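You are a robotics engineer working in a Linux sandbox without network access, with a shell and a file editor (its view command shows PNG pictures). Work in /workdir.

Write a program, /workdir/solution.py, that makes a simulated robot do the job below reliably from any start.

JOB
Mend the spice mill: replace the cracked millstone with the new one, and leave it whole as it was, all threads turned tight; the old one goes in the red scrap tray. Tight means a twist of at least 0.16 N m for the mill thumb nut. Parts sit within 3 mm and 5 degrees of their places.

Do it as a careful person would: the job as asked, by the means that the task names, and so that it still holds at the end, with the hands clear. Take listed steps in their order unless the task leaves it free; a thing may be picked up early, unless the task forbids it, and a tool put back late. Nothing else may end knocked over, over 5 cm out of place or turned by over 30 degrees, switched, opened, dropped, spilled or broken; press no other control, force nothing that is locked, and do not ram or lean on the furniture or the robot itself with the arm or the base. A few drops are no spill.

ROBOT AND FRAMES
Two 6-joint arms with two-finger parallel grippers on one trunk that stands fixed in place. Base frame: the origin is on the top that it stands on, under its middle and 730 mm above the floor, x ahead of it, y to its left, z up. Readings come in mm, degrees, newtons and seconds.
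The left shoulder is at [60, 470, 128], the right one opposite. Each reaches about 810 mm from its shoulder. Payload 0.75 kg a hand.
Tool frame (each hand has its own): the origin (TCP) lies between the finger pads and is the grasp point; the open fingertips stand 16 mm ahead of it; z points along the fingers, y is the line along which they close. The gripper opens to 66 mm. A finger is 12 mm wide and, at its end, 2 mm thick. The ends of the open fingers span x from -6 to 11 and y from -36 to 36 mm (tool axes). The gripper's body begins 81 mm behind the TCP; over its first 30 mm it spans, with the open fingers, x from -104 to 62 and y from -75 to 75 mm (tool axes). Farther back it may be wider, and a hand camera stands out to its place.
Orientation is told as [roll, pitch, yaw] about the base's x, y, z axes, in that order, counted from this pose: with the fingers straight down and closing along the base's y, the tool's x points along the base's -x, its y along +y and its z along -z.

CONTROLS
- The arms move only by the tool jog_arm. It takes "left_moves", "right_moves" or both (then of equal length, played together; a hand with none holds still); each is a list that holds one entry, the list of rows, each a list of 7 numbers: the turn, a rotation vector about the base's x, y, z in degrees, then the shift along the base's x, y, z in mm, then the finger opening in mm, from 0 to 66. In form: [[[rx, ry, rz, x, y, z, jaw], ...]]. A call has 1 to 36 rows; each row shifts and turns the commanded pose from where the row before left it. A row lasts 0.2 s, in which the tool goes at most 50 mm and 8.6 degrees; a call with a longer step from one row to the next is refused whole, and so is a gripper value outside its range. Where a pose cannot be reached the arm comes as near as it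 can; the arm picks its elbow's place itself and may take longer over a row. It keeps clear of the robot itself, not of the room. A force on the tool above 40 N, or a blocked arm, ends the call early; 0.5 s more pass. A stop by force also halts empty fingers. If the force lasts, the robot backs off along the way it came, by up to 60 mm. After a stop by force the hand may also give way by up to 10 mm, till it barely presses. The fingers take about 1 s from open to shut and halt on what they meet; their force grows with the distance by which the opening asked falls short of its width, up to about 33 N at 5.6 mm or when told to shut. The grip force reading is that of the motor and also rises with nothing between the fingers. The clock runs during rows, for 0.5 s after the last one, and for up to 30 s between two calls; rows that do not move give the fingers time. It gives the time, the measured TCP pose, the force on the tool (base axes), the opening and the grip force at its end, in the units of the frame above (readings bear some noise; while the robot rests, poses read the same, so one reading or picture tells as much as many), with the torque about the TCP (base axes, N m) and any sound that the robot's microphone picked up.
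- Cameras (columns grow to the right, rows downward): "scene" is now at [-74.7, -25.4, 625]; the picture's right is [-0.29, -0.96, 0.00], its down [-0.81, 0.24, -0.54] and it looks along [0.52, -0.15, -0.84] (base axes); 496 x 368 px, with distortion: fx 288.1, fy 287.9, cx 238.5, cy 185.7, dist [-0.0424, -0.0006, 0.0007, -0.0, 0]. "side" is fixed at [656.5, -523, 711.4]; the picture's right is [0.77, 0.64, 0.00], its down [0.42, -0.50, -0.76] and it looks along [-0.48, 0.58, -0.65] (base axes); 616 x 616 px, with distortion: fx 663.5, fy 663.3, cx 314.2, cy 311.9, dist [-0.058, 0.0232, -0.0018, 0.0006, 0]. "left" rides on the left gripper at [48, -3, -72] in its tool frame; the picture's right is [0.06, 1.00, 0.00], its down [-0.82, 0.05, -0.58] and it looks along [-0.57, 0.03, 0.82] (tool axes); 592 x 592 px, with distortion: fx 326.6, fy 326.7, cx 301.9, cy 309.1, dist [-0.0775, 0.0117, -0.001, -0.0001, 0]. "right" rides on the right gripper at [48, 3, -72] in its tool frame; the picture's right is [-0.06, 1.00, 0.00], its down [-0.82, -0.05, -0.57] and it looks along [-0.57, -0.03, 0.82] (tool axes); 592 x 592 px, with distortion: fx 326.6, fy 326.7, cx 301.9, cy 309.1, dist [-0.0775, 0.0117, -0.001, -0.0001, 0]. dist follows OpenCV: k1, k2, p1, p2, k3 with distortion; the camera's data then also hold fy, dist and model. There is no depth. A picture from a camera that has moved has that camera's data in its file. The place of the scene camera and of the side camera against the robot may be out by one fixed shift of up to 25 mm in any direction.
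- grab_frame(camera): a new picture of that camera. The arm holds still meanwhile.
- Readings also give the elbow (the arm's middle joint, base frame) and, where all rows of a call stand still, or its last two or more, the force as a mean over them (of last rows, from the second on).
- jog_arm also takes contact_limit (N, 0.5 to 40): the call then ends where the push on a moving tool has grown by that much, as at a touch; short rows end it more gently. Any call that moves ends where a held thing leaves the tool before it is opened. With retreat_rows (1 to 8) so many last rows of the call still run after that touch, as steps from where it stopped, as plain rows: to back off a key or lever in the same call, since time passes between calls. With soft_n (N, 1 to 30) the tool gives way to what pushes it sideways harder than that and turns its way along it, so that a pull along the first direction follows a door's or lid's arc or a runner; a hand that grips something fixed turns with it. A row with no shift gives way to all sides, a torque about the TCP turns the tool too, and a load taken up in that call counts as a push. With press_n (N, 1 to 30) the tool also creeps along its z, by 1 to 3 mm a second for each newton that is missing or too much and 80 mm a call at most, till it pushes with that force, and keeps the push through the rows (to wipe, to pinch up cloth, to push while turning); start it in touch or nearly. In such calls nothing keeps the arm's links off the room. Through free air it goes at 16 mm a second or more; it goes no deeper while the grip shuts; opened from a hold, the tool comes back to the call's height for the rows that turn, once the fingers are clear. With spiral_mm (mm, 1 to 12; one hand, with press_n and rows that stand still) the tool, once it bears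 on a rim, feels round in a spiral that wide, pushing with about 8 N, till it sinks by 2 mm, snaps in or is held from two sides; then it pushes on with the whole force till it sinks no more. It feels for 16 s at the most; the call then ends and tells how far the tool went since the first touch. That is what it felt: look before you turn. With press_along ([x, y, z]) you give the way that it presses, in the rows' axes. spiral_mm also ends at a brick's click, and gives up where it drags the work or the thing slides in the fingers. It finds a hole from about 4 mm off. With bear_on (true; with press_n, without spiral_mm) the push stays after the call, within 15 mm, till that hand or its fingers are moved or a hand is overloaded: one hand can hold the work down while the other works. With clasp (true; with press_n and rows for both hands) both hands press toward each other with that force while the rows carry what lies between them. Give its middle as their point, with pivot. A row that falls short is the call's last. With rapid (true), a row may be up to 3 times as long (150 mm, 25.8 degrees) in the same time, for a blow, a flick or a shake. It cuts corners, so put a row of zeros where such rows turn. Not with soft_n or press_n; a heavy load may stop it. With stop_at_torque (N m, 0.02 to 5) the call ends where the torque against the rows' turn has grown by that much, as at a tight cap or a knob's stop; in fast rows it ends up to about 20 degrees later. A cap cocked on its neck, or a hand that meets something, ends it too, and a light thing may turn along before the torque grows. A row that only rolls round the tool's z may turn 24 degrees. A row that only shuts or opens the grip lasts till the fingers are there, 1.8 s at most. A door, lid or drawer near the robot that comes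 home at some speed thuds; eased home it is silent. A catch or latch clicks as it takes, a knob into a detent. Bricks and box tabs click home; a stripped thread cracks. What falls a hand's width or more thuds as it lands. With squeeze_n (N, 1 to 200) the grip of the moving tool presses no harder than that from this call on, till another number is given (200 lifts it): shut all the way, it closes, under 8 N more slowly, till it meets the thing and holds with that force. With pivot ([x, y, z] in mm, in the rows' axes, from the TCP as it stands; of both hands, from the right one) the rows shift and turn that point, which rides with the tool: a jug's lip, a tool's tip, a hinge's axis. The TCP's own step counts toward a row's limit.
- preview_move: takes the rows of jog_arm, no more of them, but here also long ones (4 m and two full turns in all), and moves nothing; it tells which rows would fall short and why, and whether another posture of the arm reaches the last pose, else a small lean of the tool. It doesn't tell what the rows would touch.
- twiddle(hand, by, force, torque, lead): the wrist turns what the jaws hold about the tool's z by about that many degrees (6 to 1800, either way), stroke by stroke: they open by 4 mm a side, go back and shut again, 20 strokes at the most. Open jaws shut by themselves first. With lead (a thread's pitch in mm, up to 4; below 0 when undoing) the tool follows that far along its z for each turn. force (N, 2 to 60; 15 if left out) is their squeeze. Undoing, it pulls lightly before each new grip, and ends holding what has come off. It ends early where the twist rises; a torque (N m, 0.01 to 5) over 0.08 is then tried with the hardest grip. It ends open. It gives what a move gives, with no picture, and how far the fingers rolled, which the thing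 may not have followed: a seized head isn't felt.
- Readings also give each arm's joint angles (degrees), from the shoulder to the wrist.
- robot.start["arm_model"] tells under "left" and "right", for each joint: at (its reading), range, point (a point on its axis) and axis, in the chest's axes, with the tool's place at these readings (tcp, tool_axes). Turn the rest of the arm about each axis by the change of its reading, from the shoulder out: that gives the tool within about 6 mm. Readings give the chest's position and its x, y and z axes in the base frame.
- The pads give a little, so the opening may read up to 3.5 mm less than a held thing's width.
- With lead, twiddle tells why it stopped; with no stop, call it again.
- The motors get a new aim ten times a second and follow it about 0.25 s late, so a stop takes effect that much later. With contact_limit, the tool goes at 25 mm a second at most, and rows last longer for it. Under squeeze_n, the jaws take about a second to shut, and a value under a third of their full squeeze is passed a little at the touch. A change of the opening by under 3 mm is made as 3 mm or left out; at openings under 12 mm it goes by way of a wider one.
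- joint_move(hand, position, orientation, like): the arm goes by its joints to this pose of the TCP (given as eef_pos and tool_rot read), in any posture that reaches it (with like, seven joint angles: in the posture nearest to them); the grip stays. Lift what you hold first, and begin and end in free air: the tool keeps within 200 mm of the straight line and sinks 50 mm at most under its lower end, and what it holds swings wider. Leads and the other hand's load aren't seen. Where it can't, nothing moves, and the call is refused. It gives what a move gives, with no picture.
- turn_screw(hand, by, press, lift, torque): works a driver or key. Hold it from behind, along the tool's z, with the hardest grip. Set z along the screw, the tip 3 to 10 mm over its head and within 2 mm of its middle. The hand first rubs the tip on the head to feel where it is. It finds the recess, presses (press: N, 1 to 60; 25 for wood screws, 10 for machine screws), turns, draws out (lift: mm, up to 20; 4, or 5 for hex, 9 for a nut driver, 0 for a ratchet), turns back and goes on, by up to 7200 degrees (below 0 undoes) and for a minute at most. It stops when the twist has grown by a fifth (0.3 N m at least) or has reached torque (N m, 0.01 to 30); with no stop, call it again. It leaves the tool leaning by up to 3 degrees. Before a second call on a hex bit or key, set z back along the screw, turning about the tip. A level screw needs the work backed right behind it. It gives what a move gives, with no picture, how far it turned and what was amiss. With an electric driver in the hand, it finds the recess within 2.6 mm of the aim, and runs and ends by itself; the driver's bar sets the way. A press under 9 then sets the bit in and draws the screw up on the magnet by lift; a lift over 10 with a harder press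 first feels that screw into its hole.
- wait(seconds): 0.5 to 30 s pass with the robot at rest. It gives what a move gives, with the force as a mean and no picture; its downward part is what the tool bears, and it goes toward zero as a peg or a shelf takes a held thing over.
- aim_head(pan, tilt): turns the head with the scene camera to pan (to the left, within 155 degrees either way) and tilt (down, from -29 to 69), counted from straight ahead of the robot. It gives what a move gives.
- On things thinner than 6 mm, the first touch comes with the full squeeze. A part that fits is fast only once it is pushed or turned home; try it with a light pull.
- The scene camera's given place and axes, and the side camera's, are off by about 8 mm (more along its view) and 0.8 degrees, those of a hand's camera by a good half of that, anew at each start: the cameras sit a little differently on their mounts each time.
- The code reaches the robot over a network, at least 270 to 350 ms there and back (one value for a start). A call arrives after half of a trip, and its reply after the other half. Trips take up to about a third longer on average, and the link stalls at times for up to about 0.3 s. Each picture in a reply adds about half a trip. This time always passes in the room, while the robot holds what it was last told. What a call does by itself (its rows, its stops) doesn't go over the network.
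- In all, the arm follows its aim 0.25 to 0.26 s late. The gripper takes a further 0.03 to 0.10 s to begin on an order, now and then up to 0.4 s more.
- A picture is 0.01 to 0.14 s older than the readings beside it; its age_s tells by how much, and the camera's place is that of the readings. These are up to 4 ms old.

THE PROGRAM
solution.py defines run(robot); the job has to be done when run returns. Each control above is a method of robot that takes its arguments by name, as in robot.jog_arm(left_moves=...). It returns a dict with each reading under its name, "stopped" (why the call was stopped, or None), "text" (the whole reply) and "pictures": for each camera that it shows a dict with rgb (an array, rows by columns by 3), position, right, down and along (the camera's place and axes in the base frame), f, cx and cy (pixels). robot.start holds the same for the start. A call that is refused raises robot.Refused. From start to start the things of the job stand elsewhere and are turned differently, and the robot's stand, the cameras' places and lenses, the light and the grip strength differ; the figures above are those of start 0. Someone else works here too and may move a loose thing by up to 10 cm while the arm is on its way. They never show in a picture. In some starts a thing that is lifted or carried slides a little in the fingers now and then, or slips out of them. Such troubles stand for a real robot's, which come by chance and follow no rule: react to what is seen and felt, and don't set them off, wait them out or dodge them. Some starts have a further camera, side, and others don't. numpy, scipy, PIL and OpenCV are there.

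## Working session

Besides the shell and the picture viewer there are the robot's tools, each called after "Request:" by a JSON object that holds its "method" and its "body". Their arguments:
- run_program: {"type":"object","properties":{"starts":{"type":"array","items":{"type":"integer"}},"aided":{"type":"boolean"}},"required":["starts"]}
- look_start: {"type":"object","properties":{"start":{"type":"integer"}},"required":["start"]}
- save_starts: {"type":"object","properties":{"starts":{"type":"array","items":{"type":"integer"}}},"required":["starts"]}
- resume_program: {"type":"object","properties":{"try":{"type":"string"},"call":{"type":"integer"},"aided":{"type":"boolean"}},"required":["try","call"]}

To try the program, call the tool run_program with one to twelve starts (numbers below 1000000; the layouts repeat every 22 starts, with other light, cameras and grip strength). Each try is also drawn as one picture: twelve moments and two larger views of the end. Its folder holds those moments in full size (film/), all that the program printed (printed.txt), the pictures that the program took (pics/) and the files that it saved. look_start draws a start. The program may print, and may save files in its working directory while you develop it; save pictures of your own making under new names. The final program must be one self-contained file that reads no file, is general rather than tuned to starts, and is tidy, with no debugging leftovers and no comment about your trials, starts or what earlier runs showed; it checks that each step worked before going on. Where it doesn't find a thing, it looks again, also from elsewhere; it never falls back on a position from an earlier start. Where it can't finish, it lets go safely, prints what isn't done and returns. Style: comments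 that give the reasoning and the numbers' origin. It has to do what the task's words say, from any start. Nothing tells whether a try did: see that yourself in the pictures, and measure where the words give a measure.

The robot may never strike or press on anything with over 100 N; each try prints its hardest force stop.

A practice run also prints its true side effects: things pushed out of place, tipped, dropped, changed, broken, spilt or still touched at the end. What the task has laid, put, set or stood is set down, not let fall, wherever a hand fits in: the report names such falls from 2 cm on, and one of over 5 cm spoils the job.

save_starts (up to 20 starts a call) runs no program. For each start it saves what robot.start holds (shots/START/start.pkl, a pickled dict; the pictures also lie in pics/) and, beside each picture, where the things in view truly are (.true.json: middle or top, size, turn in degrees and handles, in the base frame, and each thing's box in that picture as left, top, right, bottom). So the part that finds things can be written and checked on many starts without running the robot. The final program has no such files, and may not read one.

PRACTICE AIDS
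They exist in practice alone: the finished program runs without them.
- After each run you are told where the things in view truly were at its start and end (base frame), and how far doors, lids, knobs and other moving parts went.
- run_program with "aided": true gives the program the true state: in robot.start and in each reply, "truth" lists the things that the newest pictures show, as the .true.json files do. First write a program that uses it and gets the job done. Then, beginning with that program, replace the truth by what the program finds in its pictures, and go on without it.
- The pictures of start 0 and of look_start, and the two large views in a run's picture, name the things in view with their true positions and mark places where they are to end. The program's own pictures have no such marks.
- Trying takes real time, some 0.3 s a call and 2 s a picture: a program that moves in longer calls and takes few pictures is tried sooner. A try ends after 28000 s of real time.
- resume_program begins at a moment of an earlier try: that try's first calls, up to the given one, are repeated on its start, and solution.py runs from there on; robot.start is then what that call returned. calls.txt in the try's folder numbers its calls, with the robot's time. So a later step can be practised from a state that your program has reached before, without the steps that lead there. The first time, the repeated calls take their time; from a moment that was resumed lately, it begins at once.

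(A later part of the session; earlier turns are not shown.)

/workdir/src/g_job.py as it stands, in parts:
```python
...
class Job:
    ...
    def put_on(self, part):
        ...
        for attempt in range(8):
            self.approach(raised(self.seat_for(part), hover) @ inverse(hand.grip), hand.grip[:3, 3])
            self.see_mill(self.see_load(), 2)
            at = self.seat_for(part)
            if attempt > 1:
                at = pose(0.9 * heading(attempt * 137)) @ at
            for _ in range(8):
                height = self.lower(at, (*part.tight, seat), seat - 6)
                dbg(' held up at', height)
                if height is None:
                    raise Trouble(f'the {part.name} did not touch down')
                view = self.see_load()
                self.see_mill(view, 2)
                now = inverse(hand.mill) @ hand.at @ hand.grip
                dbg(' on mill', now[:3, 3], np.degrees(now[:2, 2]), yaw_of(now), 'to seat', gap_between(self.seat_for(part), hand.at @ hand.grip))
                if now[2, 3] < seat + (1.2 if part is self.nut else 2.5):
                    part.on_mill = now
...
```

```bash
cd /workdir; cat > tmp/v.sh <<'E'
# usage: v.sh run from to [drop-regex] [width]
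awk -v a=$2 -v b=$3 '{n=substr($1,2)+0} n>=a && n<=b' runs/$1/out.txt | grep -Ev "fingers \[|${4:-XXXX}" | sed -E 's/^\[([0-9]+) [0-9]+s\]/\1/; s/\.0,/,/g; s/ +/ /g; s/\[ /[/g; s/ \]/]/g; s/(^|[ [-])0\.([0-9])/\1.\2/g; s/-0\.([] ])/0\1/g; s/([0-9])\.([] ])/\1\2/g; s/mill thumb nut/nut/; s/part (mill|drive|new|cracked) /part /; s/load (mill|drive|new|cracked) /load /' | cut -c1-${5:-150}
E
for s in 10 4 9 1 0 2; do echo == $s; grep -E "USE|TAKE|PICK|PUT|TROUBLE|SEATED.*True|held up|wiggle" runs/018_start$s/out.txt | sed -E 's/^\[([0-9]+) [0-9]+s\]/\1/; s/ +/ /g; s/wiggle ([0-9]).*/w\1/; s/held up at/h/; s/mill //; s/(TAKE OFF|PICK UP|PUT ON) /\1:/; s/SEATED\? .*True/S/' | tr '\n' ';' | cut -c1-2600; echo; done
```

```text
== 10
6 USE right;16 TAKE OFF:thumb nut 0;111 TAKE OFF:crank 0;158 TAKE OFF:hopper 0;209 TAKE OFF:hood 5;264 TAKE OFF:drive sleeve 5;319 TAKE OFF:cracked millstone 0;376 USE left;384 PICK UP:new millstone 10;405 PUT ON:new millstone;430 h 128.58;432 w1;451 h 59.98;453 w1;454 w2;457 h 57.11;459 w1;460 w2;463 h 54.51;465 w1;468 h 53.84;477 S [ 0.3 0.3 -0.8] 0.88 -0.34;478 USE right;480 PICK UP:drive sleeve 5;503 PUT ON:drive sleeve;541 h 84.75;547 TROUBLE the hand is held back;553 S [ 0.4 0.7 -0.7] 0.34 0.39;553 PICK UP:hood 10;574 PUT ON:hood;614 h 59.4;616 w1;632 h 34.94;641 S [-0.6 -1.1 0.3] 0.62 0.29;641 PICK UP:hopper 0;662 PUT ON:hopper;692 h 91.75;701 S [-0.2 0.3 1. ] 0.56 0.45;701 PICK UP:crank 0;721 PUT ON:crank;737 h 151.14;739 w1;740 w2;741 w3;760 h 151.02;762 w1;763 w2;764 w3;791 h 139.8;801 S [0.7 0.4 0.7] 5.32 0.34;801 PICK UP:thumb nut 0;821 PUT ON:thumb nut;838 h 160.95;

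== 4
7 USE left;17 TAKE OFF:thumb nut 0;114 TAKE OFF:crank 0;158 TAKE OFF:hopper 5;209 TAKE OFF:hood 10;266 TAKE OFF:drive sleeve 5;323 USE right;331 TAKE OFF:cracked millstone 5;386 USE left;388 PICK UP:new millstone 5;409 PUT ON:new millstone;435 h 117.62;437 w1;456 h 53.08;466 S [1.4 0.9 4. ] 0.57 -5.13;466 TROUBLE the new millstone does not sit in its place;472 S [1.4 0.9 4. ] 0.57 -5.13;472 TAKE OFF:new millstone 5;489 TROUBLE the hand is held back;503 PUT ON:new millstone;526 h 141.72;528 w1;553 h 52.67;562 S [0.9 0.7 1.4] 0.21 -5.89;562 PICK UP:drive sleeve 5;585 PUT ON:drive sleeve;622 h 85.53;631 S [-0.9 -0.3 -1.9] 0.53 -4.69;631 PICK UP:hood 10;651 PUT ON:hood;668 h 141.09;670 w1;689 h 70.0;691 w1;709 h 35.19;718 S [-2.1 0. -3.4] 0.67 0.06;718 TROUBLE the hood does not sit in its place;724 S [-2.1 0. -3.4] 0.67 0.06;724 TAKE OFF:hood 10;754 PUT ON:hood;777 h 125.1;779 w1;810 h 35.4;819 S [-0.8 -0.5 -1.1] 0.84 -0.3;819 PICK UP:hopper 5;840 PUT ON:hopper;870 h 100.86;872 w1;873 w2;874 w3;877 h 98.23;879 w1;880 w2;881 w3;886 TROUBLE the hand is held back;895 PUT ON:hopper;903 h 166.1;905 w1;906 w2;924 h 101.69;926 w1;934 h 90.84;943 S [0.8 1.4 0.8] 1.15 -0.06;943 PICK UP:crank 0;963 PUT ON:crank;979 h 151.12;981 w1;982 w2;983 w3;1002 h 150.74;1004 w1;1010 h 140.97;1019 S [1.4 0.9 0.2] 3.61 -4.82;1019 PICK UP:thumb nut 0;1039 PUT ON:thumb nut;1055 h 162.54;1057 w1;1058 w2;1061 h 159.9;

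== 9
6 USE right;16 TAKE OFF:thumb nut 0;114 TAKE OFF:crank 0;158 TAKE OFF:hopper 0;209 TAKE OFF:hood 0;265 TAKE OFF:drive sleeve 0;289 TROUBLE the hand is held back;297 TAKE OFF:drive sleeve 0;349 TAKE OFF:cracked millstone 0;406 USE left;414 PICK UP:new millstone 15;435 PUT ON:new millstone;459 h 128.91;461 w1;474 h 83.74;476 w1;477 w2;478 w3;490 h 52.51;496 TROUBLE the hand is held back;503 USE right;505 S [0.4 0.5 0.2] 1.09 3.38;505 PICK UP:drive sleeve 0;527 PUT ON:drive sleeve;559 h 95.81;561 w1;564 h 87.17;573 S [0.9 0.4 1.5] 0.39 3.83;573 PICK UP:hood 0;593 PUT ON:hood;645 h 34.21;647 w1;648 w2;649 w3;711 h 36.36;720 S [ 0.3 -0.3 -0.7] 0.76 -0.35;720 PICK UP:hopper 0;740 PUT ON:hopper;773 h 90.87;782 S [ 0.8 -1. 0.1] 0.46 -0.4;782 PICK UP:crank 0;802 TROUBLE the crank is not in the hand;806 PUT ON:crank;814 TROUBLE the crank is not in the hand;819 PUT ON:crank;825 TROUBLE the crank is not in the hand;830 PUT ON:crank;836 TROUBLE the crank is not in the hand;840 PUT ON:crank;846 TROUBLE the crank is not in the hand;

== 1
7 USE left;17 TAKE OFF:thumb nut 0;111 TAKE OFF:crank 0;156 TAKE OFF:hopper 0;207 TAKE OFF:hood 0;265 TAKE OFF:drive sleeve 0;322 USE right;330 TAKE OFF:cracked millstone 20;346 TROUBLE the hand is held back;387 USE left;390 PICK UP:new millstone 0;411 PUT ON:new millstone;455 h 51.47;465 S [ 0.6 -0.2 -0.1] 0.69 0.18;465 PICK UP:drive sleeve 0;487 PUT ON:drive sleeve;525 h 84.31;534 S [ 2.6 1.6 -2.7] 2.92 0.59;534 TROUBLE the drive sleeve does not sit in its place;540 S [ 2.6 1.6 -2.7] 2.92 0.59;540 TAKE OFF:drive sleeve 0;567 PUT ON:drive sleeve;602 h 84.22;611 S [ 1.3 0.7 -1.4] 1.61 -0.44;611 PICK UP:hood 0;631 PUT ON:hood;666 h 70.71;668 w1;684 h 34.17;693 S [-0.2 -1.9 -2.7] 0.21 0.15;693 TROUBLE the hood does not sit in its place;699 S [-0.2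 -1.9 -2.7] 0.21 0.15;699 TAKE OFF:hood 0;729 PUT ON:hood;779 h 32.78;788 S [-1.7 -2.1 -3.6] 0.07 -0.43;788 TROUBLE the hood does not sit in its place;794 S [-1.7 -2.1 -3.6] 0.07 -0.43;794 TAKE OFF:hood 0;824 PUT ON:hood;876 h 32.73;885 S [-2. -2.1 -2.2] 0.17 -0.03;885 TROUBLE the hood does not sit in its place;891 S [-2. -2.1 -2.2] 0.17 -0.03;891 TAKE OFF:hood 0;921 PUT ON:hood;972 h 33.34;981 S [-1.6 -2.4 -3.6] 0.12 0.13;981 TROUBLE the hood does not sit in its place;987 S [-1.6 -2.4 -3.6] 0.12 0.13;987 TAKE OFF:hood 0;1017 PUT ON:hood;1039 h 115.22;1041 w1;1073 h 35.7;1082 S [-0.5 -2. -3.6] 0.16 -0.3;1082 TROUBLE the hood does not sit in its place;

== 0
6 USE right;16 TAKE OFF:thumb nut 0;116 TAKE OFF:crank 0;160 TAKE OFF:hopper 0;213 TAKE OFF:hood 0;270 TAKE OFF:drive sleeve 0;327 USE left;335 TAKE OFF:cracked millstone 25;352 TROUBLE the hand is held back;395 USE right;397 PICK UP:new millstone 0;418 PUT ON:new millstone;445 h 117.83;447 w1;454 h 86.23;456 w1;457 w2;461 h 74.03;463 w1;468 h 56.72;470 w1;471 w2;474 h 52.63;484 S [-0.9 -1. 3.3] 1.39 1.73;484 TROUBLE the new millstone does not sit in its place;490 S [-0.9 -1. 3.3] 1.39 1.73;490 TAKE OFF:new millstone 0;519 PUT ON:new millstone;562 h 52.05;571 S [-0.4 -0.2 -1.4] 0.68 0.78;571 PICK UP:drive sleeve 0;593 PUT ON:drive sleeve;630 h 84.22;639 S [ 1.1 2.2 -2. ] 1.94 4.29;639 PICK UP:hood 0;648 TROUBLE the hood has moved;654 PICK UP:hood 0;674 PUT ON:hood;727 h 32.99;736 S [-1.1 -0.7 -1.4] 0.4 0.28;736 PICK UP:hopper 0;756 PUT ON:hopper;789 h 90.56;798 S [-0.8 -0.5 -1.5] 0.33 -0.29;798 PICK UP:crank 0;812 TROUBLE the fingers have met something;818 PICK UP:crank 0;831 TROUBLE the fingers have met something;832 TROUBLE stopped in row 1 (right hand): the force on the tool passed its limit at 48 N (the readings are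 from after the stop); the commanded pose is now the measured one;838 PICK UP:crank 0;850 TROUBLE the fingers have met something;857 PICK UP:crank 0;870 TROUBLE the fingers have met something;

== 2
8 USE left;18 TAKE OFF:thumb nut 0;117 TAKE OFF:crank 0;126 TROUBLE the crank is not in view;133 TAKE OFF:crank 0;139 TROUBLE the crank is not in view;146 TAKE OFF:crank 0;152 TROUBLE the crank is not in view;159 TAKE OFF:crank 0;165 TROUBLE the crank is not in view;172 TAKE OFF:crank 0;178 TROUBLE the crank is not in view;
```

```bash
cd /workdir; for s in 10 4 9 1 0 2; do d=runs/018_start$s; echo $s $(stat -c %y $d/solution.py | cut -c12-19) $(stat -c %y $d/out.txt | cut -c12-19) $(stat -c %y $d/film.png | cut -c12-19) $(grep -c grab_frame $d/calls.txt); done; du -sh runs; sh tmp/v.sh 018_start10 384 477
```

```text
10 20:04:18 21:21:00 00:00:00 101
4 20:03:38 21:36:50 00:00:00 117
9 20:04:19 21:10:57 00:00:00 86
1 20:03:37 21:19:58 00:00:00 97
0 20:03:40 21:09:49 00:00:00 92
2 20:03:37 20:20:29 00:00:00 23
1.1G	runs
384 mill [-.6 .5 -.2 -.1 -.1 0] .82 427 T[171,-23,82,-91,0]
384 state [-.1 .5 .3 .6 .8 -1.6 -1.6 3 4.4 -.7 -.2 -.3 166.2 -22.5 1]
384 SEATED? new millstone False [0 0 0] .0 29.88
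384 PICK UP new millstone 10
387 part millstone [192.7 197.2 8.1] [-4.5 -.6 2.1 4.1 9.8 28.2] .81 402 T[201,196,28,-94,11]
392 approach [-1.1 -.3 .5 -.2 .1 0]
393 part millstone [190.8 197.2 7.4] [-1.9 -.1 -.7 .4 .5 -.2] .83 365 T[201,196,28,-94,11]
400 close new millstone [-.6 .2 -.7 -.1 .2 -.3] 25.6 32.9
401 rise 3.0 [-1.9 2.3 -2.2 .7 .6 .1] [0 0 -6]
402 rise 6.0 [-.7 .7 -2.4 .6 .1 .1] [0 0 -7]
403 rise 10.0 [-.3 .8 -.3 .2 -.2 -.1] [-1 0 -6]
404 rise 15 [-.6 .3 -.5 .1 0 -.1] [0 0 -6]
405 load millstone [-1.1 -.6 -.2 -.1 0 .1] .88 283 [6.6 -.7 39.3] [-9.8 -.1] T[199,196,43,-94,11]
405 PUT ON new millstone
408 load millstone [0 -.1 0 -.1 0 -.1] .86 283 [6.5 -.8 39.3] [-9.7 -.1] T[252,6,211,-81,2]
408 mill [.1 -3.1 -1.1 0 .1 .2] .86 232 T[171,-23,82,-91,0]
414 approach [-.2 -.3 -1.7 1.1 -.1 -.1]
415 load millstone [0 .1 0 .1 0 .1] .87 283 [6.6 -.7 39.3] [-9.9 -.1] T[171,-25,191,-91,1]
415 mill [-.6 1.9 .3 0 .2 0] .9 139 T[171,-23,82,-91,0]
416 lower 167.02 [-.4 -1.7 .9 1.4 0 .1] [0 -3 -2] 12.36
417 lower 165.52 [-.6 -.4 -.5 1.7 .2 .1] [0 -2 -3] 13.33
418 lower 164.02 [-.6 -.3 .9 1.8 .1 0] [0 -3 -2] 12.31
419 lower 162.52 [-.8 -.5 -.2 1.8 .1 0] [0 -2 -2] 13.04
420 lower 161.02 [-.7 -.2 .1 1.9 .2 0] [1 -3 -1] 12.91
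421 lower 159.52 [-.8 -.2 -1.2 1.9 .2 0] [0 -4 -1] 14.24
422 lower 158.02 [-.7 -.1 .2 1.9 .2 0] [1 -3 -2] 13.51
423 lower 153.02 [.1 0 2.8 2 -.3 -.2] [0 -1 -2] 10.88
424 again 153.02 [-.2 -.3 -1.1 2 -.3 0] [0 -2 -2] 13.44
425 lower 148.02 [0 -.5 1 2 -.3 0] [0 -2 2] 11.93
426 lower 143.02 [.1 -.4 -1.1 2.1 -.3 .1] [-1 -2 -1] 13.57
427 lower 138.02 [-.2 0 -.5 2.1 -.3 .1] [0 -1 0] 13.54
428 lower 133.02 [-.3 .2 -.5 2.1 -.3 .3] [0 -3 -2] 13.81
429 lower 128.02 [0 .3 .6 2.2 -.2 .3] [-1 -2 -1] 12.97
430 lower 123.02 [0 0 5.6 1.8 -.3 .3] [-2 2 7] 7.68
430 held up at 128.58
431 load millstone [-.2 .3 0 .7 .3 .1] .83 284 [7 -.7 39.3] [-10.6 -.1] T[171,-23,150,-90,2]
431 mill [-.8 .4 .5 -.2 -.1 0] .85 129 T[171,-23,82,-91,0]
431 on mill [.1 .5 128.6] [.1 -2.5] 30.49 to seat [.1 .5 128.6 2.5 .1 .4]
432 wiggle 1 [.5 .1 -1.1 1.8 -.3 .1] [-1 1 -4]
433 lower 116.94 [-.3 -.3 -9 1.4 -.2 .1] [1 -6 -2] 23.27
434 lower 111.94 [-.2 -.4 -4.1 .9 -.3 0] [1 -6 -1] 22.9
435 lower 106.94 [-.2 -.4 -1.2 .3 -.5 .3] [1 -6 -3] 22.07
436 lower 101.94 [-.1 -.2 0 .1 -.4 .1] [1 -7 -4] 21.49
437 lower 96.94 [-.3 -.3 -.4 -.2 -.5 -.1] [1 -7 -2] 21.93
438 lower 91.94 [-.2 -.5 1.7 -.4 -.6 -.1] [1 -6 -2] 19.99
439 lower 86.94 [0 -.6 2 -.7 -.7 -.1] [1 -8 -1] 18.87
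440 again 86.94 [-.3 -.6 1 -.9 -.7 -.1] [0 -8 -1] 18.89
441 lower 81.94 [-.7 -.8 1.3 -1.3 -.8 0] [2 -9 -2] 18.16
442 lower 76.94 [-.9 -.8 2.6 -1.5 -.8 0] [1 -9 -1] 16.32
443 again 76.94 [-.4 -.8 .3 -1.6 -1.1 0] [2 -10 -2] 17.42
444 lower 71.94 [-.9 -.9 2 -2 -1.1 0] [1 -11 -1] 15.72
445 again 71.94 [-.7 -.9 1.3 -2 -1.2 0] [1 -11 -1] 15.56
446 lower 66.94 [-.7 -.9 3.6 -2.3 -1.2 -.1] [1 -9 1] 12.83
447 again 66.94 [-.7 -1.1 .6 -2.6 -1.3 .3] [1 -12 0] 14.23
448 lower 61.94 [-.7 -1.2 2.6 -2.8 -1.4 .3] [1 -13 -1] 12.21
449 again 61.94 [-.4 -1.2 1.2 -3 -1.8 .2] [1 -14 0] 12.57
450 lower 56.94 [-.5 -1.2 3 -3.3 -1.8 0] [2 -14 1] 10.52
451 again 56.94 [-.5 -1.2 2.5 -3.5 -1.9 0] [1 -16 0] 9.86
451 held up at 59.98
452 load millstone [-.8 1.5 0 3.5 1.8 .2] .84 285 [8.7 -.7 38.8] [-14.4 -.1] T[170,-22,81,-90,0]
452 mill [-.6 -.1 .3 .1 .1 -.1] .94 179 T[171,-23,82,-91,0]
452 on mill [-.3 .7 59.4] [-.1 .1] 30.55 to seat [-.2 .7 59.4 -.1 -.1 .4]
453 wiggle 1 [-.1 .5 1.7 -3.5 -1.9 -.3] [2 -13 -5]
454 wiggle 2 [-.5 3.6 0 -3 -1.7 -.3] [0 -8 -5]
455 lower 55.51 [0 0 1.6 .4 .1 .1] [0 -6 -5] 11.79
456 lower 54.01 [.1 .1 3.1 .5 0 0] [1 -8 -4] 11.34
457 again 54.01 [.1 .3 3.1 .5 0 .4] [1 -9 -7] 11.08
457 held up at 57.11
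458 load millstone [.2 -.5 -.1 -.5 -.2 0] .84 286 [8.2 -.7 39] [-13.9 -.1] T[170,-17,79,-90,0]
458 mill [-.2 4.3 -.1 .2 .1 .2] .93 182 T[170,-18,82,-90,0]
458 on mill [-.2 .7 57.3] [-.3 .1] 30.45 to seat [-.2 .7 57.3 -.1 -.3 .3]
459 wiggle 1 [.2 1.6 2.5 .8 .1 .4] [0 -6 -8]
460 wiggle 2 [.2 3.2 .6 1.2 .3 0] [0 -3 -5]
461 lower 53.02 [0 -.1 1.5 .6 0 .1] [1 -4 -4] 13.44
462 lower 51.52 [0 -.1 3 .6 0 .6] [0 -6 -7] 12.98
463 again 51.52 [.1 .1 3 .6 -.1 .1] [-1 -4 -5] 12.69
463 held up at 54.51
464 load millstone [.2 -.5 -.1 -.7 -.3 .1] .85 285 [7.7 -.7 39.2] [-13.2 0] T[170,-15,76,-90,0]
464 mill [0 2.4 0 .1 .1 .1] .9 185 T[170,-15,82,-90,0]
464 on mill [-.1 1.9 55] [-.3 .1] 30.15 to seat [-.1 1.9 55 -.1 -.3 0]
465 wiggle 1 [0 -.2 2.3 .6 0 0] [0 -6 -8]
466 lower 52.23 [0 0 1.6 -.1 -.2 .1] [0 -6 -5] 13.17
467 lower 50.73 [.1 0 3.1 0 -.3 .1] [-1 -6 -6] 12.7
468 again 50.73 [0 0 3.1 0 -.3 .1] [0 -5 -4] 12.38
468 held up at 53.84
469 load millstone [0 0 0 -.1 0 0] .86 286 [7.6 -.7 39.2] [-13.1 0] T[170,-15,75,-90,0]
469 mill [0 1.3 .1 0 0 .1] .92 184 T[170,-15,82,-90,0]
469 on mill [-.2 1.4 54.2] [-.4 .2] 30.15 to seat [-.2 1.4 54.2 -.2 -.4 0]
471 opened [3 5 .2 1.1 0 .4] T[170,-14,73,-90,0]
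472 rise 3.0 [.5 0 -1.6 .1 0 .1] [0 0 -3]
473 rise 6.0 [.6 .8 -3.3 .3 .1 .1] [0 0 -2]
474 rise 10 [.5 1.3 -1.3 .1 0 .2] [0 -2 -1]
477 mill [1.3 2 1.3 -.5 -.3 .2] .69 427 T[170,-15,82,-90,0]
477 part millstone [165.4 -15.3 51.2] [.4 -1.2 -3 -.6 0 -.4] .82 377 T[170,-14,73,-90,0]
477 SEATED? new millstone True [.3 .3 -.8] .88 -.34
```

```bash
cd /workdir; sh tmp/v.sh 018_start10 720 930 "rise"
```

```text
721 load crank [.6 -.5 .6 -.1 .1 .4] .91 173 [2.3 0 17] [-.3 -.1] T[330,-359,33,12,0]
721 PUT ON mill crank
728 approach [.7 -.2 -1.2 -.6 .3 .1]
729 load crank [0 .1 .2 .3 .1 0] .91 173 [2.5 0 16.8] [-.7 0] T[171,-47,185,-90,1]
729 mill [.1 1.7 .2 -.6 0 -.1] .8 600 T[170,-15,82,-90,0]
730 lower 163.19 [1 -.5 .4 0 .3 .1] [0 -2 -3] 5.05
731 lower 158.19 [.3 -.5 2.6 -.1 .3 .1] [0 1 0] 2.71
732 again 158.19 [.1 -.4 -.3 -.1 .4 .1] [1 1 0] 4.33
733 lower 155.0 [.2 -.1 .3 0 .4 .1] [-1 1 0] 3.91
734 lower 153.5 [.4 .2 1.3 .1 .3 .1] [0 1 1] 2.77
735 lower 152.0 [.2 .3 .4 .1 .3 .1] [0 0 0] 3.04
736 lower 150.5 [.4 .4 .6 .1 .3 .1] [0 1 7] 2.66
737 lower 149.0 [.5 .8 2.1 .5 .3 -.4] [0 1 10] .78
737 held up at 151.14
738 load crank [0 -.1 -.1 0 0 0] .9 173 [2.4 0 16.8] [-.7 0] T[170,-46,169,-90,1]
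738 mill [.4 .8 .3 -.4 0 0] .77 532 T[170,-15,82,-90,0]
738 on mill [1 1.1 150.7] [.2 -.7] -89.9 to seat [.2 .3 150.7 .7 .2 -.4]
739 wiggle 1 [.3 1 2 1.1 .2 -.8] [0 -1 5]
740 wiggle 2 [.2 .6 2 1 .4 -.9] [0 -4 5]
741 wiggle 3 [.2 .4 2 1 .7 .7] [-2 -4 5]
751 approach [-.3 .6 1.5 -.5 0 .1]
752 load crank [0 0 .1 0 .1 0] .88 173 [2.4 0 16.8] [-.7 .1] T[170,-45,188,-90,0]
752 mill [-.3 .5 .2 -.2 0 0] .81 593 T[170,-15,82,-90,0]
753 lower 163.06 [-.2 -.8 -1.7 -.7 .2 0] [0 1 2] 4.47
754 lower 158.06 [.3 .2 .7 -.5 .1 .1] [0 1 1] 2.85
755 lower 155.0 [0 .6 -.8 -.4 .2 -.2] [0 2 0] 4.01
756 lower 153.5 [-.3 -.3 -2 -.6 .2 -.2] [0 2 1] 5.59
757 lower 152.0 [-.2 -.4 -.8 -.6 .2 -.3] [0 0 1] 5.38
758 lower 150.5 [.1 -.2 .6 -.6 .3 .2] [0 2 0] 4.37
759 lower 149.0 [.5 .1 1.8 -.5 .3 .2] [0 1 7] 2.84
760 lower 147.5 [.4 1 3.5 -.1 .2 .2] [0 0 11] .21
760 held up at 151.02
761 load crank [0 0 0 0 -.1 0] .89 173 [2.3 0 16.8] [-.7 0] T[170,-44,170,-90,0]
761 mill [.3 .4 .2 -.2 0 0] .78 531 T[170,-15,82,-90,0]
761 on mill [1 1.9 150.7] [.1 0] -89.25 to seat [.3 1.1 150.7 0 .1 .2]
762 wiggle 1 [.2 .6 3.3 .4 .2 -.3] [-1 0 6]
763 wiggle 2 [0 .4 3.3 .5 .2 -.4] [0 -2 4]
764 wiggle 3 [.3 .3 3.3 .5 .3 .8] [-2 0 6]
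774 approach [0 -.3 -1.5 -1 .5 -.3]
775 load crank [0 0 0 -.1 0 -.1] .88 173 [2.3 0 16.8] [-.6 0] T[170,-45,186,-90,1]
775 mill [-.2 .4 0 -.2 0 0] .78 595 T[170,-15,82,-90,0]
776 lower 162.99 [.3 .8 -.7 -1 .6 -.4] [1 3 1] 5.0
777 lower 157.99 [-.5 -.4 -2 -1.2 .7 .1] [0 3 0] 6.62
778 lower 155.0 [-.4 .4 .6 -1 .7 .1] [0 1 1] 5.02
779 lower 153.5 [.4 1 1 -.9 .5 .1] [-1 2 2] 4.3
780 lower 152.0 [.2 -.4 -2.6 -1.2 .5 .2] [1 2 1] 7.37
781 lower 150.5 [.2 -.4 -1.3 -1.2 .5 .2] [1 2 0] 7.34
782 lower 149.0 [.2 -.4 0 -1.2 .5 .2] [0 1 0] 6.67
783 lower 147.5 [.4 -.4 .7 -1.1 .5 .2] [1 2 0] 5.95
784 lower 146.0 [.2 .3 .4 -1 .6 -.2] [1 -1 2] 5.87
785 lower 144.3 [-.1 -.1 -1.1 -.9 .6 -.2] [1 2 2] 7.13
786 lower 142.8 [-.1 -.1 .2 -.9 .6 -.2] [1 2 1] 6.35
787 lower 141.3 [-.1 -.1 1.5 -.9 .6 -.2] [-1 -1 2] 4.93
788 lower 139.8 [.6 0 0 -.9 .5 0] [0 -1 8] 5.65
789 lower 138.3 [.6 .1 1.5 -.7 .5 .1] [-1 -1 8] 4.11
790 lower 136.8 [.6 0 3 -.5 .5 .1] [0 -3 7] 1.83
791 again 136.8 [.6 0 3 -.5 .5 .1] [0 -2 9] .3
791 held up at 139.8
792 load crank [0 -.2 -.2 -.2 0 0] .85 173 [2.1 0 17.1] [-.4 0] T[171,-46,159,-90,0]
792 mill [.3 .1 .4 -.2 .1 -.1] .7 531 T[170,-15,82,-90,0]
792 on mill [1 -.1 139.1] [.4 .6] -89.4 to seat [.3 -.9 139.1 -.6 .4 .1]
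794 opened [.3 -.5 .1 -.2 -.1 0] T[170,-48,156,-90,6]
801 mill [-.3 -1.2 -.4 .3 0 .2] .69 747 T[170,-15,82,-90,0]
801 part crank [159.6 -15.9 141] [-.3 .5 1.9 5.9 -.5 -.2] .92 167 T[170,-48,156,-90,6]
801 SEATED? mill crank True [.7 .4 .7] 5.32 .34
801 PICK UP nut 0
804 part nut [238.5 -281.5 -4] [-1.8 -1.2 -2.5 1.3 -2.7 4.8] .96 73 T[247,-283,8,-94,0]
809 approach [.2 .2 -.2 -.1 -.1 -.1]
810 part nut [238.6 -282.6 -1.9] [0 -1 2.1 -2.3 1.7 -.5] .94 72 T[247,-283,8,-94,0]
816 close nut [-4.3 2 -1.1 1.1 -.6 .3] 28.3 32.8
821 load nut [-3.2 3 .6 -.2 -.2 .3] .83 72 [-.3 -.3 17.3] [-1.3 .7] T[244,-281,23,-90,1]
821 PUT ON nut
829 approach [.6 -.3 -.4 -.6 .5 0]
830 load nut [.9 .5 -1.1 1.9 -3 .1] .96 71 [.7 .2 18.4] [-4.4 -1] T[170,-15,178,103,2]
830 mill [.5 1 -.2 0 0 0] .79 582 T[170,-15,82,-90,0]
831 lower 167.0 [-.1 -1.3 -1.1 1 -.2 -.1] [-1 -2 -2] 5.59
832 lower 165.5 [-.5 -1.2 -.2 .9 -.2 0] [-2 -2 -1] 5.04
833 lower 164.0 [-.1 -.3 1.2 1.2 -.2 0] [-1 0 1] 3.58
834 lower 162.5 [.7 .2 -1.4 .7 -.2 -.1] [0 -3 1] 5.46
835 lower 161.0 [.7 .2 0 .7 -.2 -.1] [-1 -4 -1] 4.63
836 lower 159.5 [.7 .2 1.5 .7 -.2 -.1] [-1 -3 4] 3.03
837 lower 158.0 [.7 .2 2.9 .7 0 -.1] [0 -2 5] .81
838 again 158.0 [.7 .2 3 .7 .1 -.1] [0 0 10] -.74
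838 held up at 160.95
839 load nut [-.2 -.3 .1 -.1 -.4 0] .94 72 [.3 .2 18.3] [-4.5 -1.3] T[170,-14,168,103,0]
839 mill [0 1.2 -.2 -.2 0 0] .78 543 T[170,-14,82,-90,0]
839 on mill [.7 -.3 160.7] [-.4 -.7] -31.45 to seat [.7 -.3 160.7 .7 -.4 -.3]
841 stroke 0 -.05 [0 -1 3] 157.84 T[170,-14,167,142,0]
844 mill [0 .2 .1 -.2 0 0] .65 665 T[170,-14,82,-90,0]
844 part nut [159.5 -15.9 159.8] [0 -.4 -.9 -.1 -.4 0] .93 73 T[170,-14,167,142,0]
844 regrip [-1.6 -.6 -10.1 -3.7 3.8 2.1] [.7 -.7 159.8]
845 centre [-1 1.6 -1.6 -1.4 1.9 1.5]
846 centre [-.3 .2 -1.3 -.5 .9 .5]
847 left 2020.77
849 stroke 1 -.04 [3 8 0] 160.61 T[170,-16,166,-146,1]
852 mill [-.1 0 0 -.2 0 0] .65 671 T[170,-15,82,-90,0]
852 part nut [159.5 -15.6 158.8] [0 .1 -1 .5 -.1 0] .92 72 T[170,-15,166,-146,0]
852 regrip [-1.5 -.9 -1.2 -.5 .9 2.6] [.7 -.5 158.8]
853 centre [-1.5 -.8 -.3 -.4 .9 1.8]
854 centre [.8 1.2 -.3 .1 .3 .7]
855 centre [.8 1.2 -.3 .2 .2 .7]
856 left 1724.97
858 stroke 2 -.05 [2 6 0] 158.26 T[170,-15,165,-86,0]
861 mill [.4 -1.2 .4 .4 .1 -.3] .65 678 T[170,-15,82,-90,0]
861 part nut [159.5 -15.5 157.5] [0 .2 -1.3 -.1 -.2 -.1] .89 72 T[170,-15,165,-86,0]
861 regrip [-.1 0 -.4 0 -.2 3.3] [.7 -.3 157.5]
862 left 1359.98
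864 stroke 3 -.06 [1 2 -2] 157.25 T[170,-15,164,-24,0]
867 mill [0 -1 .2 .4 .1 -.2] .63 675 T[170,-15,82,-90,0]
867 part nut [159.4 -15.4 156.4] [-.2 .1 -1.1 0 0 0] .93 72 T[170,-15,164,-24,0]
867 regrip [-.5 0 -.7 -.1 -.2 3.5] [.5 -.2 156.4]
868 left 1034.97
870 stroke 4 -.03 [0 3 0] 155.92 T[170,-15,163,36,0]
873 mill [.1 -.6 .2 .3 0 -.1] .64 670 T[170,-15,82,-90,0]
873 part nut [159.5 -15.2 155.4] [0 .3 -1 .3 .1 .1] .92 72 T[170,-15,163,36,0]
873 regrip [-.5 .4 -.3 -.2 -.3 3.2] [.6 .1 155.4]
874 left 752.56
876 stroke 5 .02 [1 3 0] 155.32 T[170,-15,162,97,0]
879 mill [.1 -.4 0 .3 0 -.1] .64 672 T[170,-15,82,-90,0]
879 part nut [159 -15 153.6] [-.5 .2 -1.8 .5 1 -.3] .93 72 T[170,-15,162,97,0]
879 regrip [-.1 0 -.3 -.2 -.3 3.1] [0 .3 153.6]
880 left 242.43
882 stroke 6 -.05 [2 8 1] 153.44 T[170,-15,161,-16,0]
885 mill [0 -.6 -.1 .3 .1 0] .64 670 T[170,-15,82,-90,0]
885 part nut [159.1 -15.1 153.6] [.2 -.1 -.1 -.2 -.7 -.3] .88 72 T[170,-15,161,-16,0]
885 regrip [-1 .2 2.8 0 -.4 3.2] [.2 .2 153.6]
886 centre [.6 -.2 2.8 0 -.2 2]
887 centre [.2 -.1 2.9 .2 -.1 1.3]
888 centre [1 .4 3.1 .3 0 .5]
889 left 221.21
891 stroke 7 -.04 [0 7 0] 153.36 T[170,-15,161,-106,0]
894 mill [-.1 -.6 -.6 .3 0 -.1] .62 681 T[170,-15,82,-90,0]
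894 part nut [159.3 -15.3 153.3] [.2 -.2 -.2 -.7 -.5 -.3] .86 72 T[170,-15,161,-106,0]
894 regrip [1.1 -.3 -1 .5 -.1 2.9] [.4 0 153.3]
895 centre [1 -.5 -.6 -.1 .2 2]
896 centre [1.1 -.1 .4 -.1 .2 1.5]
897 centre [-.8 1.1 -.5 0 -.1 .5]
898 left 157.5
900 tighten -137.74 3.18 -.06 29.0 [0 -1 4] T[170,-15,161,-117,0]
901 tighten -125.91 3.34 -.06 29.0 [0 -2 2] T[170,-15,161,-129,0]
902 tighten -113.69 3.13 -.03 29.0 [0 -1 1] T[170,-15,161,-141,0]
903 tighten -101.78 3.22 -.05 29.0 [0 -2 1] T[170,-15,161,-152,0]
904 tighten -89.72 3.16 -.03 29.0 [1 -2 1] T[170,-15,161,-165,0]
905 tighten -77.69 3.13 -.05 29.0 [0 -2 0] T[170,-15,161,-177,0]
906 tighten -65.66 3.1 -.06 29.0 [0 -3 2] T[170,-15,161,172,0]
907 tighten -53.5 2.94 -.05 29.0 [1 1 3] T[170,-15,161,159,0]
908 tighten -41.41 2.85 -.02 29.0 [1 2 4] T[170,-15,161,147,0]
909 tighten -29.39 2.83 -.04 29.0 [2 1 0] T[170,-15,161,135,0]
910 tighten -18.07 3.51 -.12 29.0 [2 2 2] T[170,-15,161,124,0]
911 tighten -15.06 3.5 -.14 29.0 [1 0 0] T[170,-15,161,121,0]
912 tighten -12.5 3.94 -.2 29.0 [1 3 3] T[170,-15,161,118,0]
913 tighten -9.58 4.02 -.25 29.0 [2 -2 -1] T[170,-15,161,116,0]
914 tighten -6.87 4.31 -.29 29.0 [1 -2 1] T[170,-15,161,113,0]
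915 tighten -3.85 4.29 -.32 29.0 [2 1 2] T[170,-15,161,110,0]
923 mill [0 1 -1.7 -.6 .3 -1.1] .67 655 T[170,-15,82,-90,0]
```

```bash
cd /workdir; sh tmp/v.sh 018_start10 541 548; sh tmp/v.sh 018_start9 280 290;  sh tmp/v.sh 018_start1 342 347; sh tmp/v.sh 018_start0 348 353; sh tmp/v.sh 018_start4 484 490; sh tmp/v.sh 018_start9 490 497
```

```text
541 lower 83.5 [-.1 .4 1.2 0 0 .4] [1 6 10] 1.32
541 held up at 84.75
542 load sleeve [0 .2 .2 .3 .1 .3] .86 186 [4.2 -.4 52.7] [-4.6 .5] T[170,-15,118,-89,0]
542 mill [-1.1 -1.7 .3 .9 -.5 -.1] .78 434 T[170,-15,82,-90,0]
542 on mill [.4 .7 84.3] [.3 .1] -29.49 to seat [.4 .7 84.3 -.1 .3 .7]
544 opened [-.6 -.5 .1 -.1 0 0] T[170,-15,118,-89,0]
545 rise 3.0 [1.8 -2.2 -3.2 -.5 .1 -.3] [0 -1 1]
546 rise 6.0 [.6 -3.3 -6.4 -1 .1 -.2] [0 -1 0]
547 rise 10 [.5 -3.4 -7.1 -1.1 .1 -.2] [0 0 -2]
547 TROUBLE the hand is held back
282 close drive sleeve [-.1 -.1 -.1 0 .2 0] 18.7 33.1
283 rise 3.0 [-.4 -.7 -2.6 -.2 0 0] [0 0 -4]
284 rise 6.0 [-.1 -1 -1.8 -.5 .1 0] [0 -1 -3]
285 rise 10.0 [-.3 -.9 -1.3 -.7 .1 0] [0 0 -3]
286 rise 15.0 [-.1 -.3 -2.8 -.6 .1 0] [0 1 -2]
287 rise 22.0 [.1 -.5 -1.7 -.4 0 -.1] [0 1 -2]
288 rise 32.0 [.3 -.2 -1.5 -.3 0 -.1] [0 1 -2]
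289 rise 42.0 [2 -4.9 -9.5 -1.2 .2 -.3] [1 -1 -15]
289 TROUBLE the hand is held back
343 close cracked millstone [-1.6 1.6 5.1 .5 0 .8] 25.0 32.8
344 rise 3.0 [-.2 -.3 -2.9 -.4 .1 0] [-1 -1 2]
345 rise 6.0 [-.7 -1 -5.9 -.7 .3 -.4] [0 3 -6]
346 rise 10.0 [-.8 -1.4 -8 -.8 .3 -.4] [0 6 -7]
346 TROUBLE the hand is held back
347 rise 3.0 [-.2 -.2 -2 -.1 0 0] [0 6 -8]
349 close cracked millstone [-.3 0 -.4 -.2 -.1 0] 25.4 33.1
350 rise 3.0 [-.4 1.4 -2.9 .7 .2 0] [0 3 -2]
351 rise 6.0 [-.2 1.5 -4.8 .9 .1 -.2] [0 -2 -4]
352 rise 10.0 [0 1.7 -7.2 1 .2 -.2] [0 0 -6]
352 TROUBLE the hand is held back
353 rise 3.0 [.1 .2 -2.1 .1 0 0] [2 -4 -6]
485 close new millstone [1.9 .1 .3 0 -.2 0] 25.4 32.9
486 rise 3.0 [-.2 .5 -3 .3 0 .1] [2 0 -5]
487 rise 6.0 [-.2 1 -2.6 .7 .1 0] [1 -3 -6]
488 rise 10.0 [-.1 1.3 -3.4 .9 .1 .2] [2 -3 -6]
489 rise 15.0 [-.1 1 -8 .9 0 .2] [2 -6 -8]
489 TROUBLE the hand is held back
490 rise 3.0 [-.1 .2 -.9 0 0 -.1] [2 -5 -7]
490 again 50.0 [.6 .3 2.5 -2.5 -.6 .4] [3 -12 3] 5.17
490 held up at 52.51
491 load millstone [.2 .1 .1 2.4 -.6 1] .76 293 [9.4 .1 37.5] [-19.2 0] T[154,-38,73,99,1]
491 mill [-1.4 5.3 .3 .3 -.1 .2] .88 193 T[154,-38,82,-85,0]
491 on mill [.4 .5 52.2] [-1.1 .1] -26.16 to seat [.4 .6 52.2 -.1 -1.1 3.4]
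493 opened [.3 3.9 -.6 .8 .2 -.1] T[154,-38,73,99,0]
494 rise 3.0 [-1 1 -3.2 .2 .1 -.1] [1 -4 1]
495 rise 6.0 [-3.6 3.4 -6.5 1 .2 -.5] [0 0 -1]
496 rise 10 [-4.3 3.1 -8.1 1 .2 -.7] [1 -1 -2]
496 TROUBLE the hand is held back
```

```bash
cd /workdir; sh tmp/v.sh 018_start0 798 833; sh tmp/v.sh 018_start9 782 815 "rise";  sh tmp/v.sh 018_start2 18 126 "rise|centre|lower|again|^[0-9]+ mill|part nut"
```

```text
798 mill [-.8 -.6 -.8 -.2 .1 .1] .68 760 T[176,-84,82,109,0]
798 part hopper [170.8 -84.5 90.5] [-.1 -.1 .6 .1 -.2 0] .96 200 T[175,-85,110,108,0]
798 SEATED? mill hopper True [-.8 -.5 -1.5] .33 -.29
798 SEATED? mill crank False [.2 .4 .1] 5.58 .6
798 PICK UP mill crank 0
801 part crank [219.7 -311.4 -3.9] [-7.9 -5.1 -3.3 .2 -.6 1.9] .93 174 T[243,-292,19,44,0]
806 approach [.9 -.3 .3 .2 -.2 .2]
807 part crank [221.3 -311.5 -3] [1.6 -.1 .9 -.2 -.3 -.2] .95 171 T[243,-292,19,44,0]
812 TROUBLE the fingers have met something
814 rise 3.0 [-5 5 -2.9 .2 .2 -.3] [1 1 -1]
815 rise 6.0 [-5.4 2.9 -3.3 .2 .2 -.4] [0 0 -3]
816 rise 10.0 [-2.7 1 -1.6 .2 .2 -.2] [0 0 -3]
817 rise 15.0 [-2.4 .3 -1.2 -.2 .4 -.3] [0 0 -3]
818 rise 20 [-.5 -.4 -.8 -.2 .1 -.1] [0 0 -2]
818 SEATED? mill crank False [.2 .4 .1] 5.58 .6
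818 PICK UP mill crank 0
820 part crank [220 -311.4 -4.1] [-1.4 .1 -1.1 .3 -.7 .1] .93 174 T[243,-292,19,44,0]
825 approach [.5 .1 -.3 .1 -.1 -.1]
826 part crank [221.1 -311.6 -3.1] [1.2 -.2 1 -.3 -.1 -.1] .94 171 T[243,-292,19,44,0]
831 TROUBLE the fingers have met something
832 STOPPED stopped in row 1 (right hand): the force on the tool passed its limit at 48 N (the readings are from after the stop); the commanded pose i
832 TROUBLE stopped in row 1 (right hand): the force on the tool passed its limit at 48 N (the readings are from after the stop); the commanded pose i
782 mill [0 -.2 .7 .2 0 .3] .64 749 T[154,-38,82,-85,0]
782 part hopper [139.6 -42.5 92.1] [-.3 -1.7 .4 -.2 .2 1.5] .94 202 T[155,-40,110,-88,0]
782 SEATED? mill hopper True [.8 -1 .1] .46 -.4
782 SEATED? mill crank False [-.4 -.3 -.2] 5.53 .42
782 PICK UP mill crank 0
785 part crank [214.9 -242.8 -5.6] [28.4 9.2 -4.1 -4.4 -.2 -12.1] .38 177 T[273,-202,19,45,0]
785 part crank [236.5 -225.1 -6] [50 26.9 -4.5 -.5 -1.6 -9] .94 176 T[273,-202,19,45,0]
791 approach [.1 .6 .7 .2 0 .1]
792 part crank [234.9 -224.7 -2.7] [-1.5 .5 3.2 .9 1.4 .5] .95 173 T[273,-202,19,45,0]
797 close mill crank [6.1 -5.7 .1 0 .2 -.8] 25.7 33.2
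802 load crank [2.7 -1.4 .2 -1.3 -1.5 2.2] .42 158 [1.4 5.4 17.4] [.4 2.1] T[275,-203,34,53,0]
802 TROUBLE the mill crank is not in the hand
806 SEATED? mill crank False [-.4 -.3 -.2] 5.53 .42
806 PUT ON mill crank
813 approach [-.5 -.2 .1 0 0 0]
814 load crank [-2.6 -1.7 0 -.6 2.2 2] .47 158 [1.1 5.4 17.7] [.4 2.4] T[155,-72,188,-73,1]
814 TROUBLE the mill crank is not in the hand
18 mill [.2 .1 -.5 .3 .1 0] .81 690 T[151,31,82,96,0]
18 part crank [140.2 31.1 141.5] [.1 .2 1.2 -2.1 1.6 90.2] .85 108 T[147,65,157,97,3]
18 TAKE OFF nut 0
24 approach [.8 .3 -.5 -.1 -.1 -.2]
25 mill [-4.7 .7 .9 -.4 -.9 -.4] .87 686 T[151,31,82,96,0]
25 part nut [138.9 30.9 152.6] [-1.5 .7 -.2 -.1 0 .2] 1.0 73 T[151,31,161,96,0]
31 close nut [1.7 .6 -.4 .7 -.2 .8] 26.8 32.5
32 break .12 26.6 [1 -1 1] T[151,31,161,130,0]
36 mill [-1.2 -.7 -.1 -.3 -.5 .3] .59 712 T[151,31,82,96,0]
36 part nut [139 31.3 153] [.5 -.5 .4 -.3 -1.3 -.4] .97 72 T[151,31,162,21,0]
36 regrip [-2 .2 -4 .7 .1 -3.6] [-1 .2 153]
41 stroke 0 .01 [2 -6 0] T[151,31,162,-64,0]
44 mill [-.5 -.1 -.2 -.1 -.4 .3] .57 721 T[151,31,82,96,0]
44 part nut [139.1 31.4 153.9] [.2 .1 1 .1 -.3 .1] .97 72 T[151,31,162,-64,0]
44 regrip [-1.3 .7 1.1 0 0 -3.3] [-.8 .3 153.9]
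49 stroke 1 .06 [1 5 3] T[151,31,163,-135,0]
52 mill [-.3 .6 -.3 -.2 -.3 .2] .58 714 T[151,31,82,96,0]
52 part nut [139.1 31.4 155.1] [0 0 1.1 -.7 .6 .8] .97 73 T[151,31,163,-135,0]
52 regrip [.6 -1 -.1 .1 .2 -3.3] [-.7 .3 155.1]
57 stroke 2 .08 [2 -4 2] T[151,31,164,144,0]
60 mill [-.7 .2 0 -.1 -.2 .2] .67 717 T[151,31,82,96,0]
60 part nut [139.1 31.2 156.3] [.1 -.2 1.2 .2 -.1 0] .97 73 T[151,31,164,144,0]
60 regrip [-1.1 1.4 -5.9 1.1 .1 -3.8] [-.7 .1 156.3]
65 stroke 3 .05 [1 -4 0] T[151,32,165,72,0]
68 mill [0 .4 -.2 -.1 -.3 .2] .68 733 T[151,32,82,96,0]
68 part nut [139.1 31.3 157.1] [0 .1 .8 .3 .2 .8] .99 73 T[151,32,165,72,0]
68 regrip [1.6 -1 3.3 -.5 0 -2.6] [-.6 .3 157.1]
73 stroke 4 .02 [0 1 0] T[151,32,166,-4,0]
76 mill [-.4 .4 -.1 -.1 -.3 .2] .68 739 T[151,32,82,96,0]
76 part nut [139.1 31.3 158.1] [0 -.1 1 -.4 -.2 -.4] .97 72 T[151,32,166,-4,0]
76 regrip [1.2 0 3.5 -.6 -.2 -2.9] [-.7 .2 158.1]
80 stroke 5 -.0 [1 3 1] T[151,32,167,-77,0]
83 mill [-.1 .8 0 -.2 -.2 .2] .66 778 T[151,32,82,96,0]
83 part nut [139.3 31.9 159.1] [.2 .6 1 -.1 .8 -.1] .96 72 T[151,32,167,-77,0]
83 regrip [-2.2 -1.6 -2.7 .3 .2 -3.7] [-.5 .8 159.1]
88 stroke 6 .03 [1 -3 0] T[151,32,169,-109,1]
90 pull 5.55 -2.7
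93 load nut [.1 1.5 -.1 -.5 -.4 .2] .92 62 [-2.2 2.3 19.6] [-1.5 .3] T[150,33,179,-108,1]
94 spot [35 150 0] 74.95 135.91 188.93
94 SET DOWN nut [35 150 0]
102 approach [-.3 .3 -.7 .1 .2 .2]
103 load nut [-.3 -.9 -.7 -1.6 1 .1] .87 63 [-3.1 2.1 20.3] [.1 1.2] T[40,158,26,76,1]
110 touched 2.61
112 opened [9.1 -.1 .2 .2 -.3 .3] T[41,160,8,75,0]
117 part nut [35.2 154.1 -3.6] [.1 3.1 -6.2 .8 .8 1.6] 1.0 73 T[41,160,8,75,0]
117 TAKE OFF mill crank 0
125 approach [-.4 -.1 .6 -.1 .3 -.2]
126 mill [.7 3 -.2 -.3 -.1 .2] .71 782 T[151,32,82,96,0]
126 part crank [140.2 34 140] [-.4 0 -1.5 -2.1 -1.8 2.2] .51 169 T[128,56,156,132,5]
126 TROUBLE the mill crank is not in view
```

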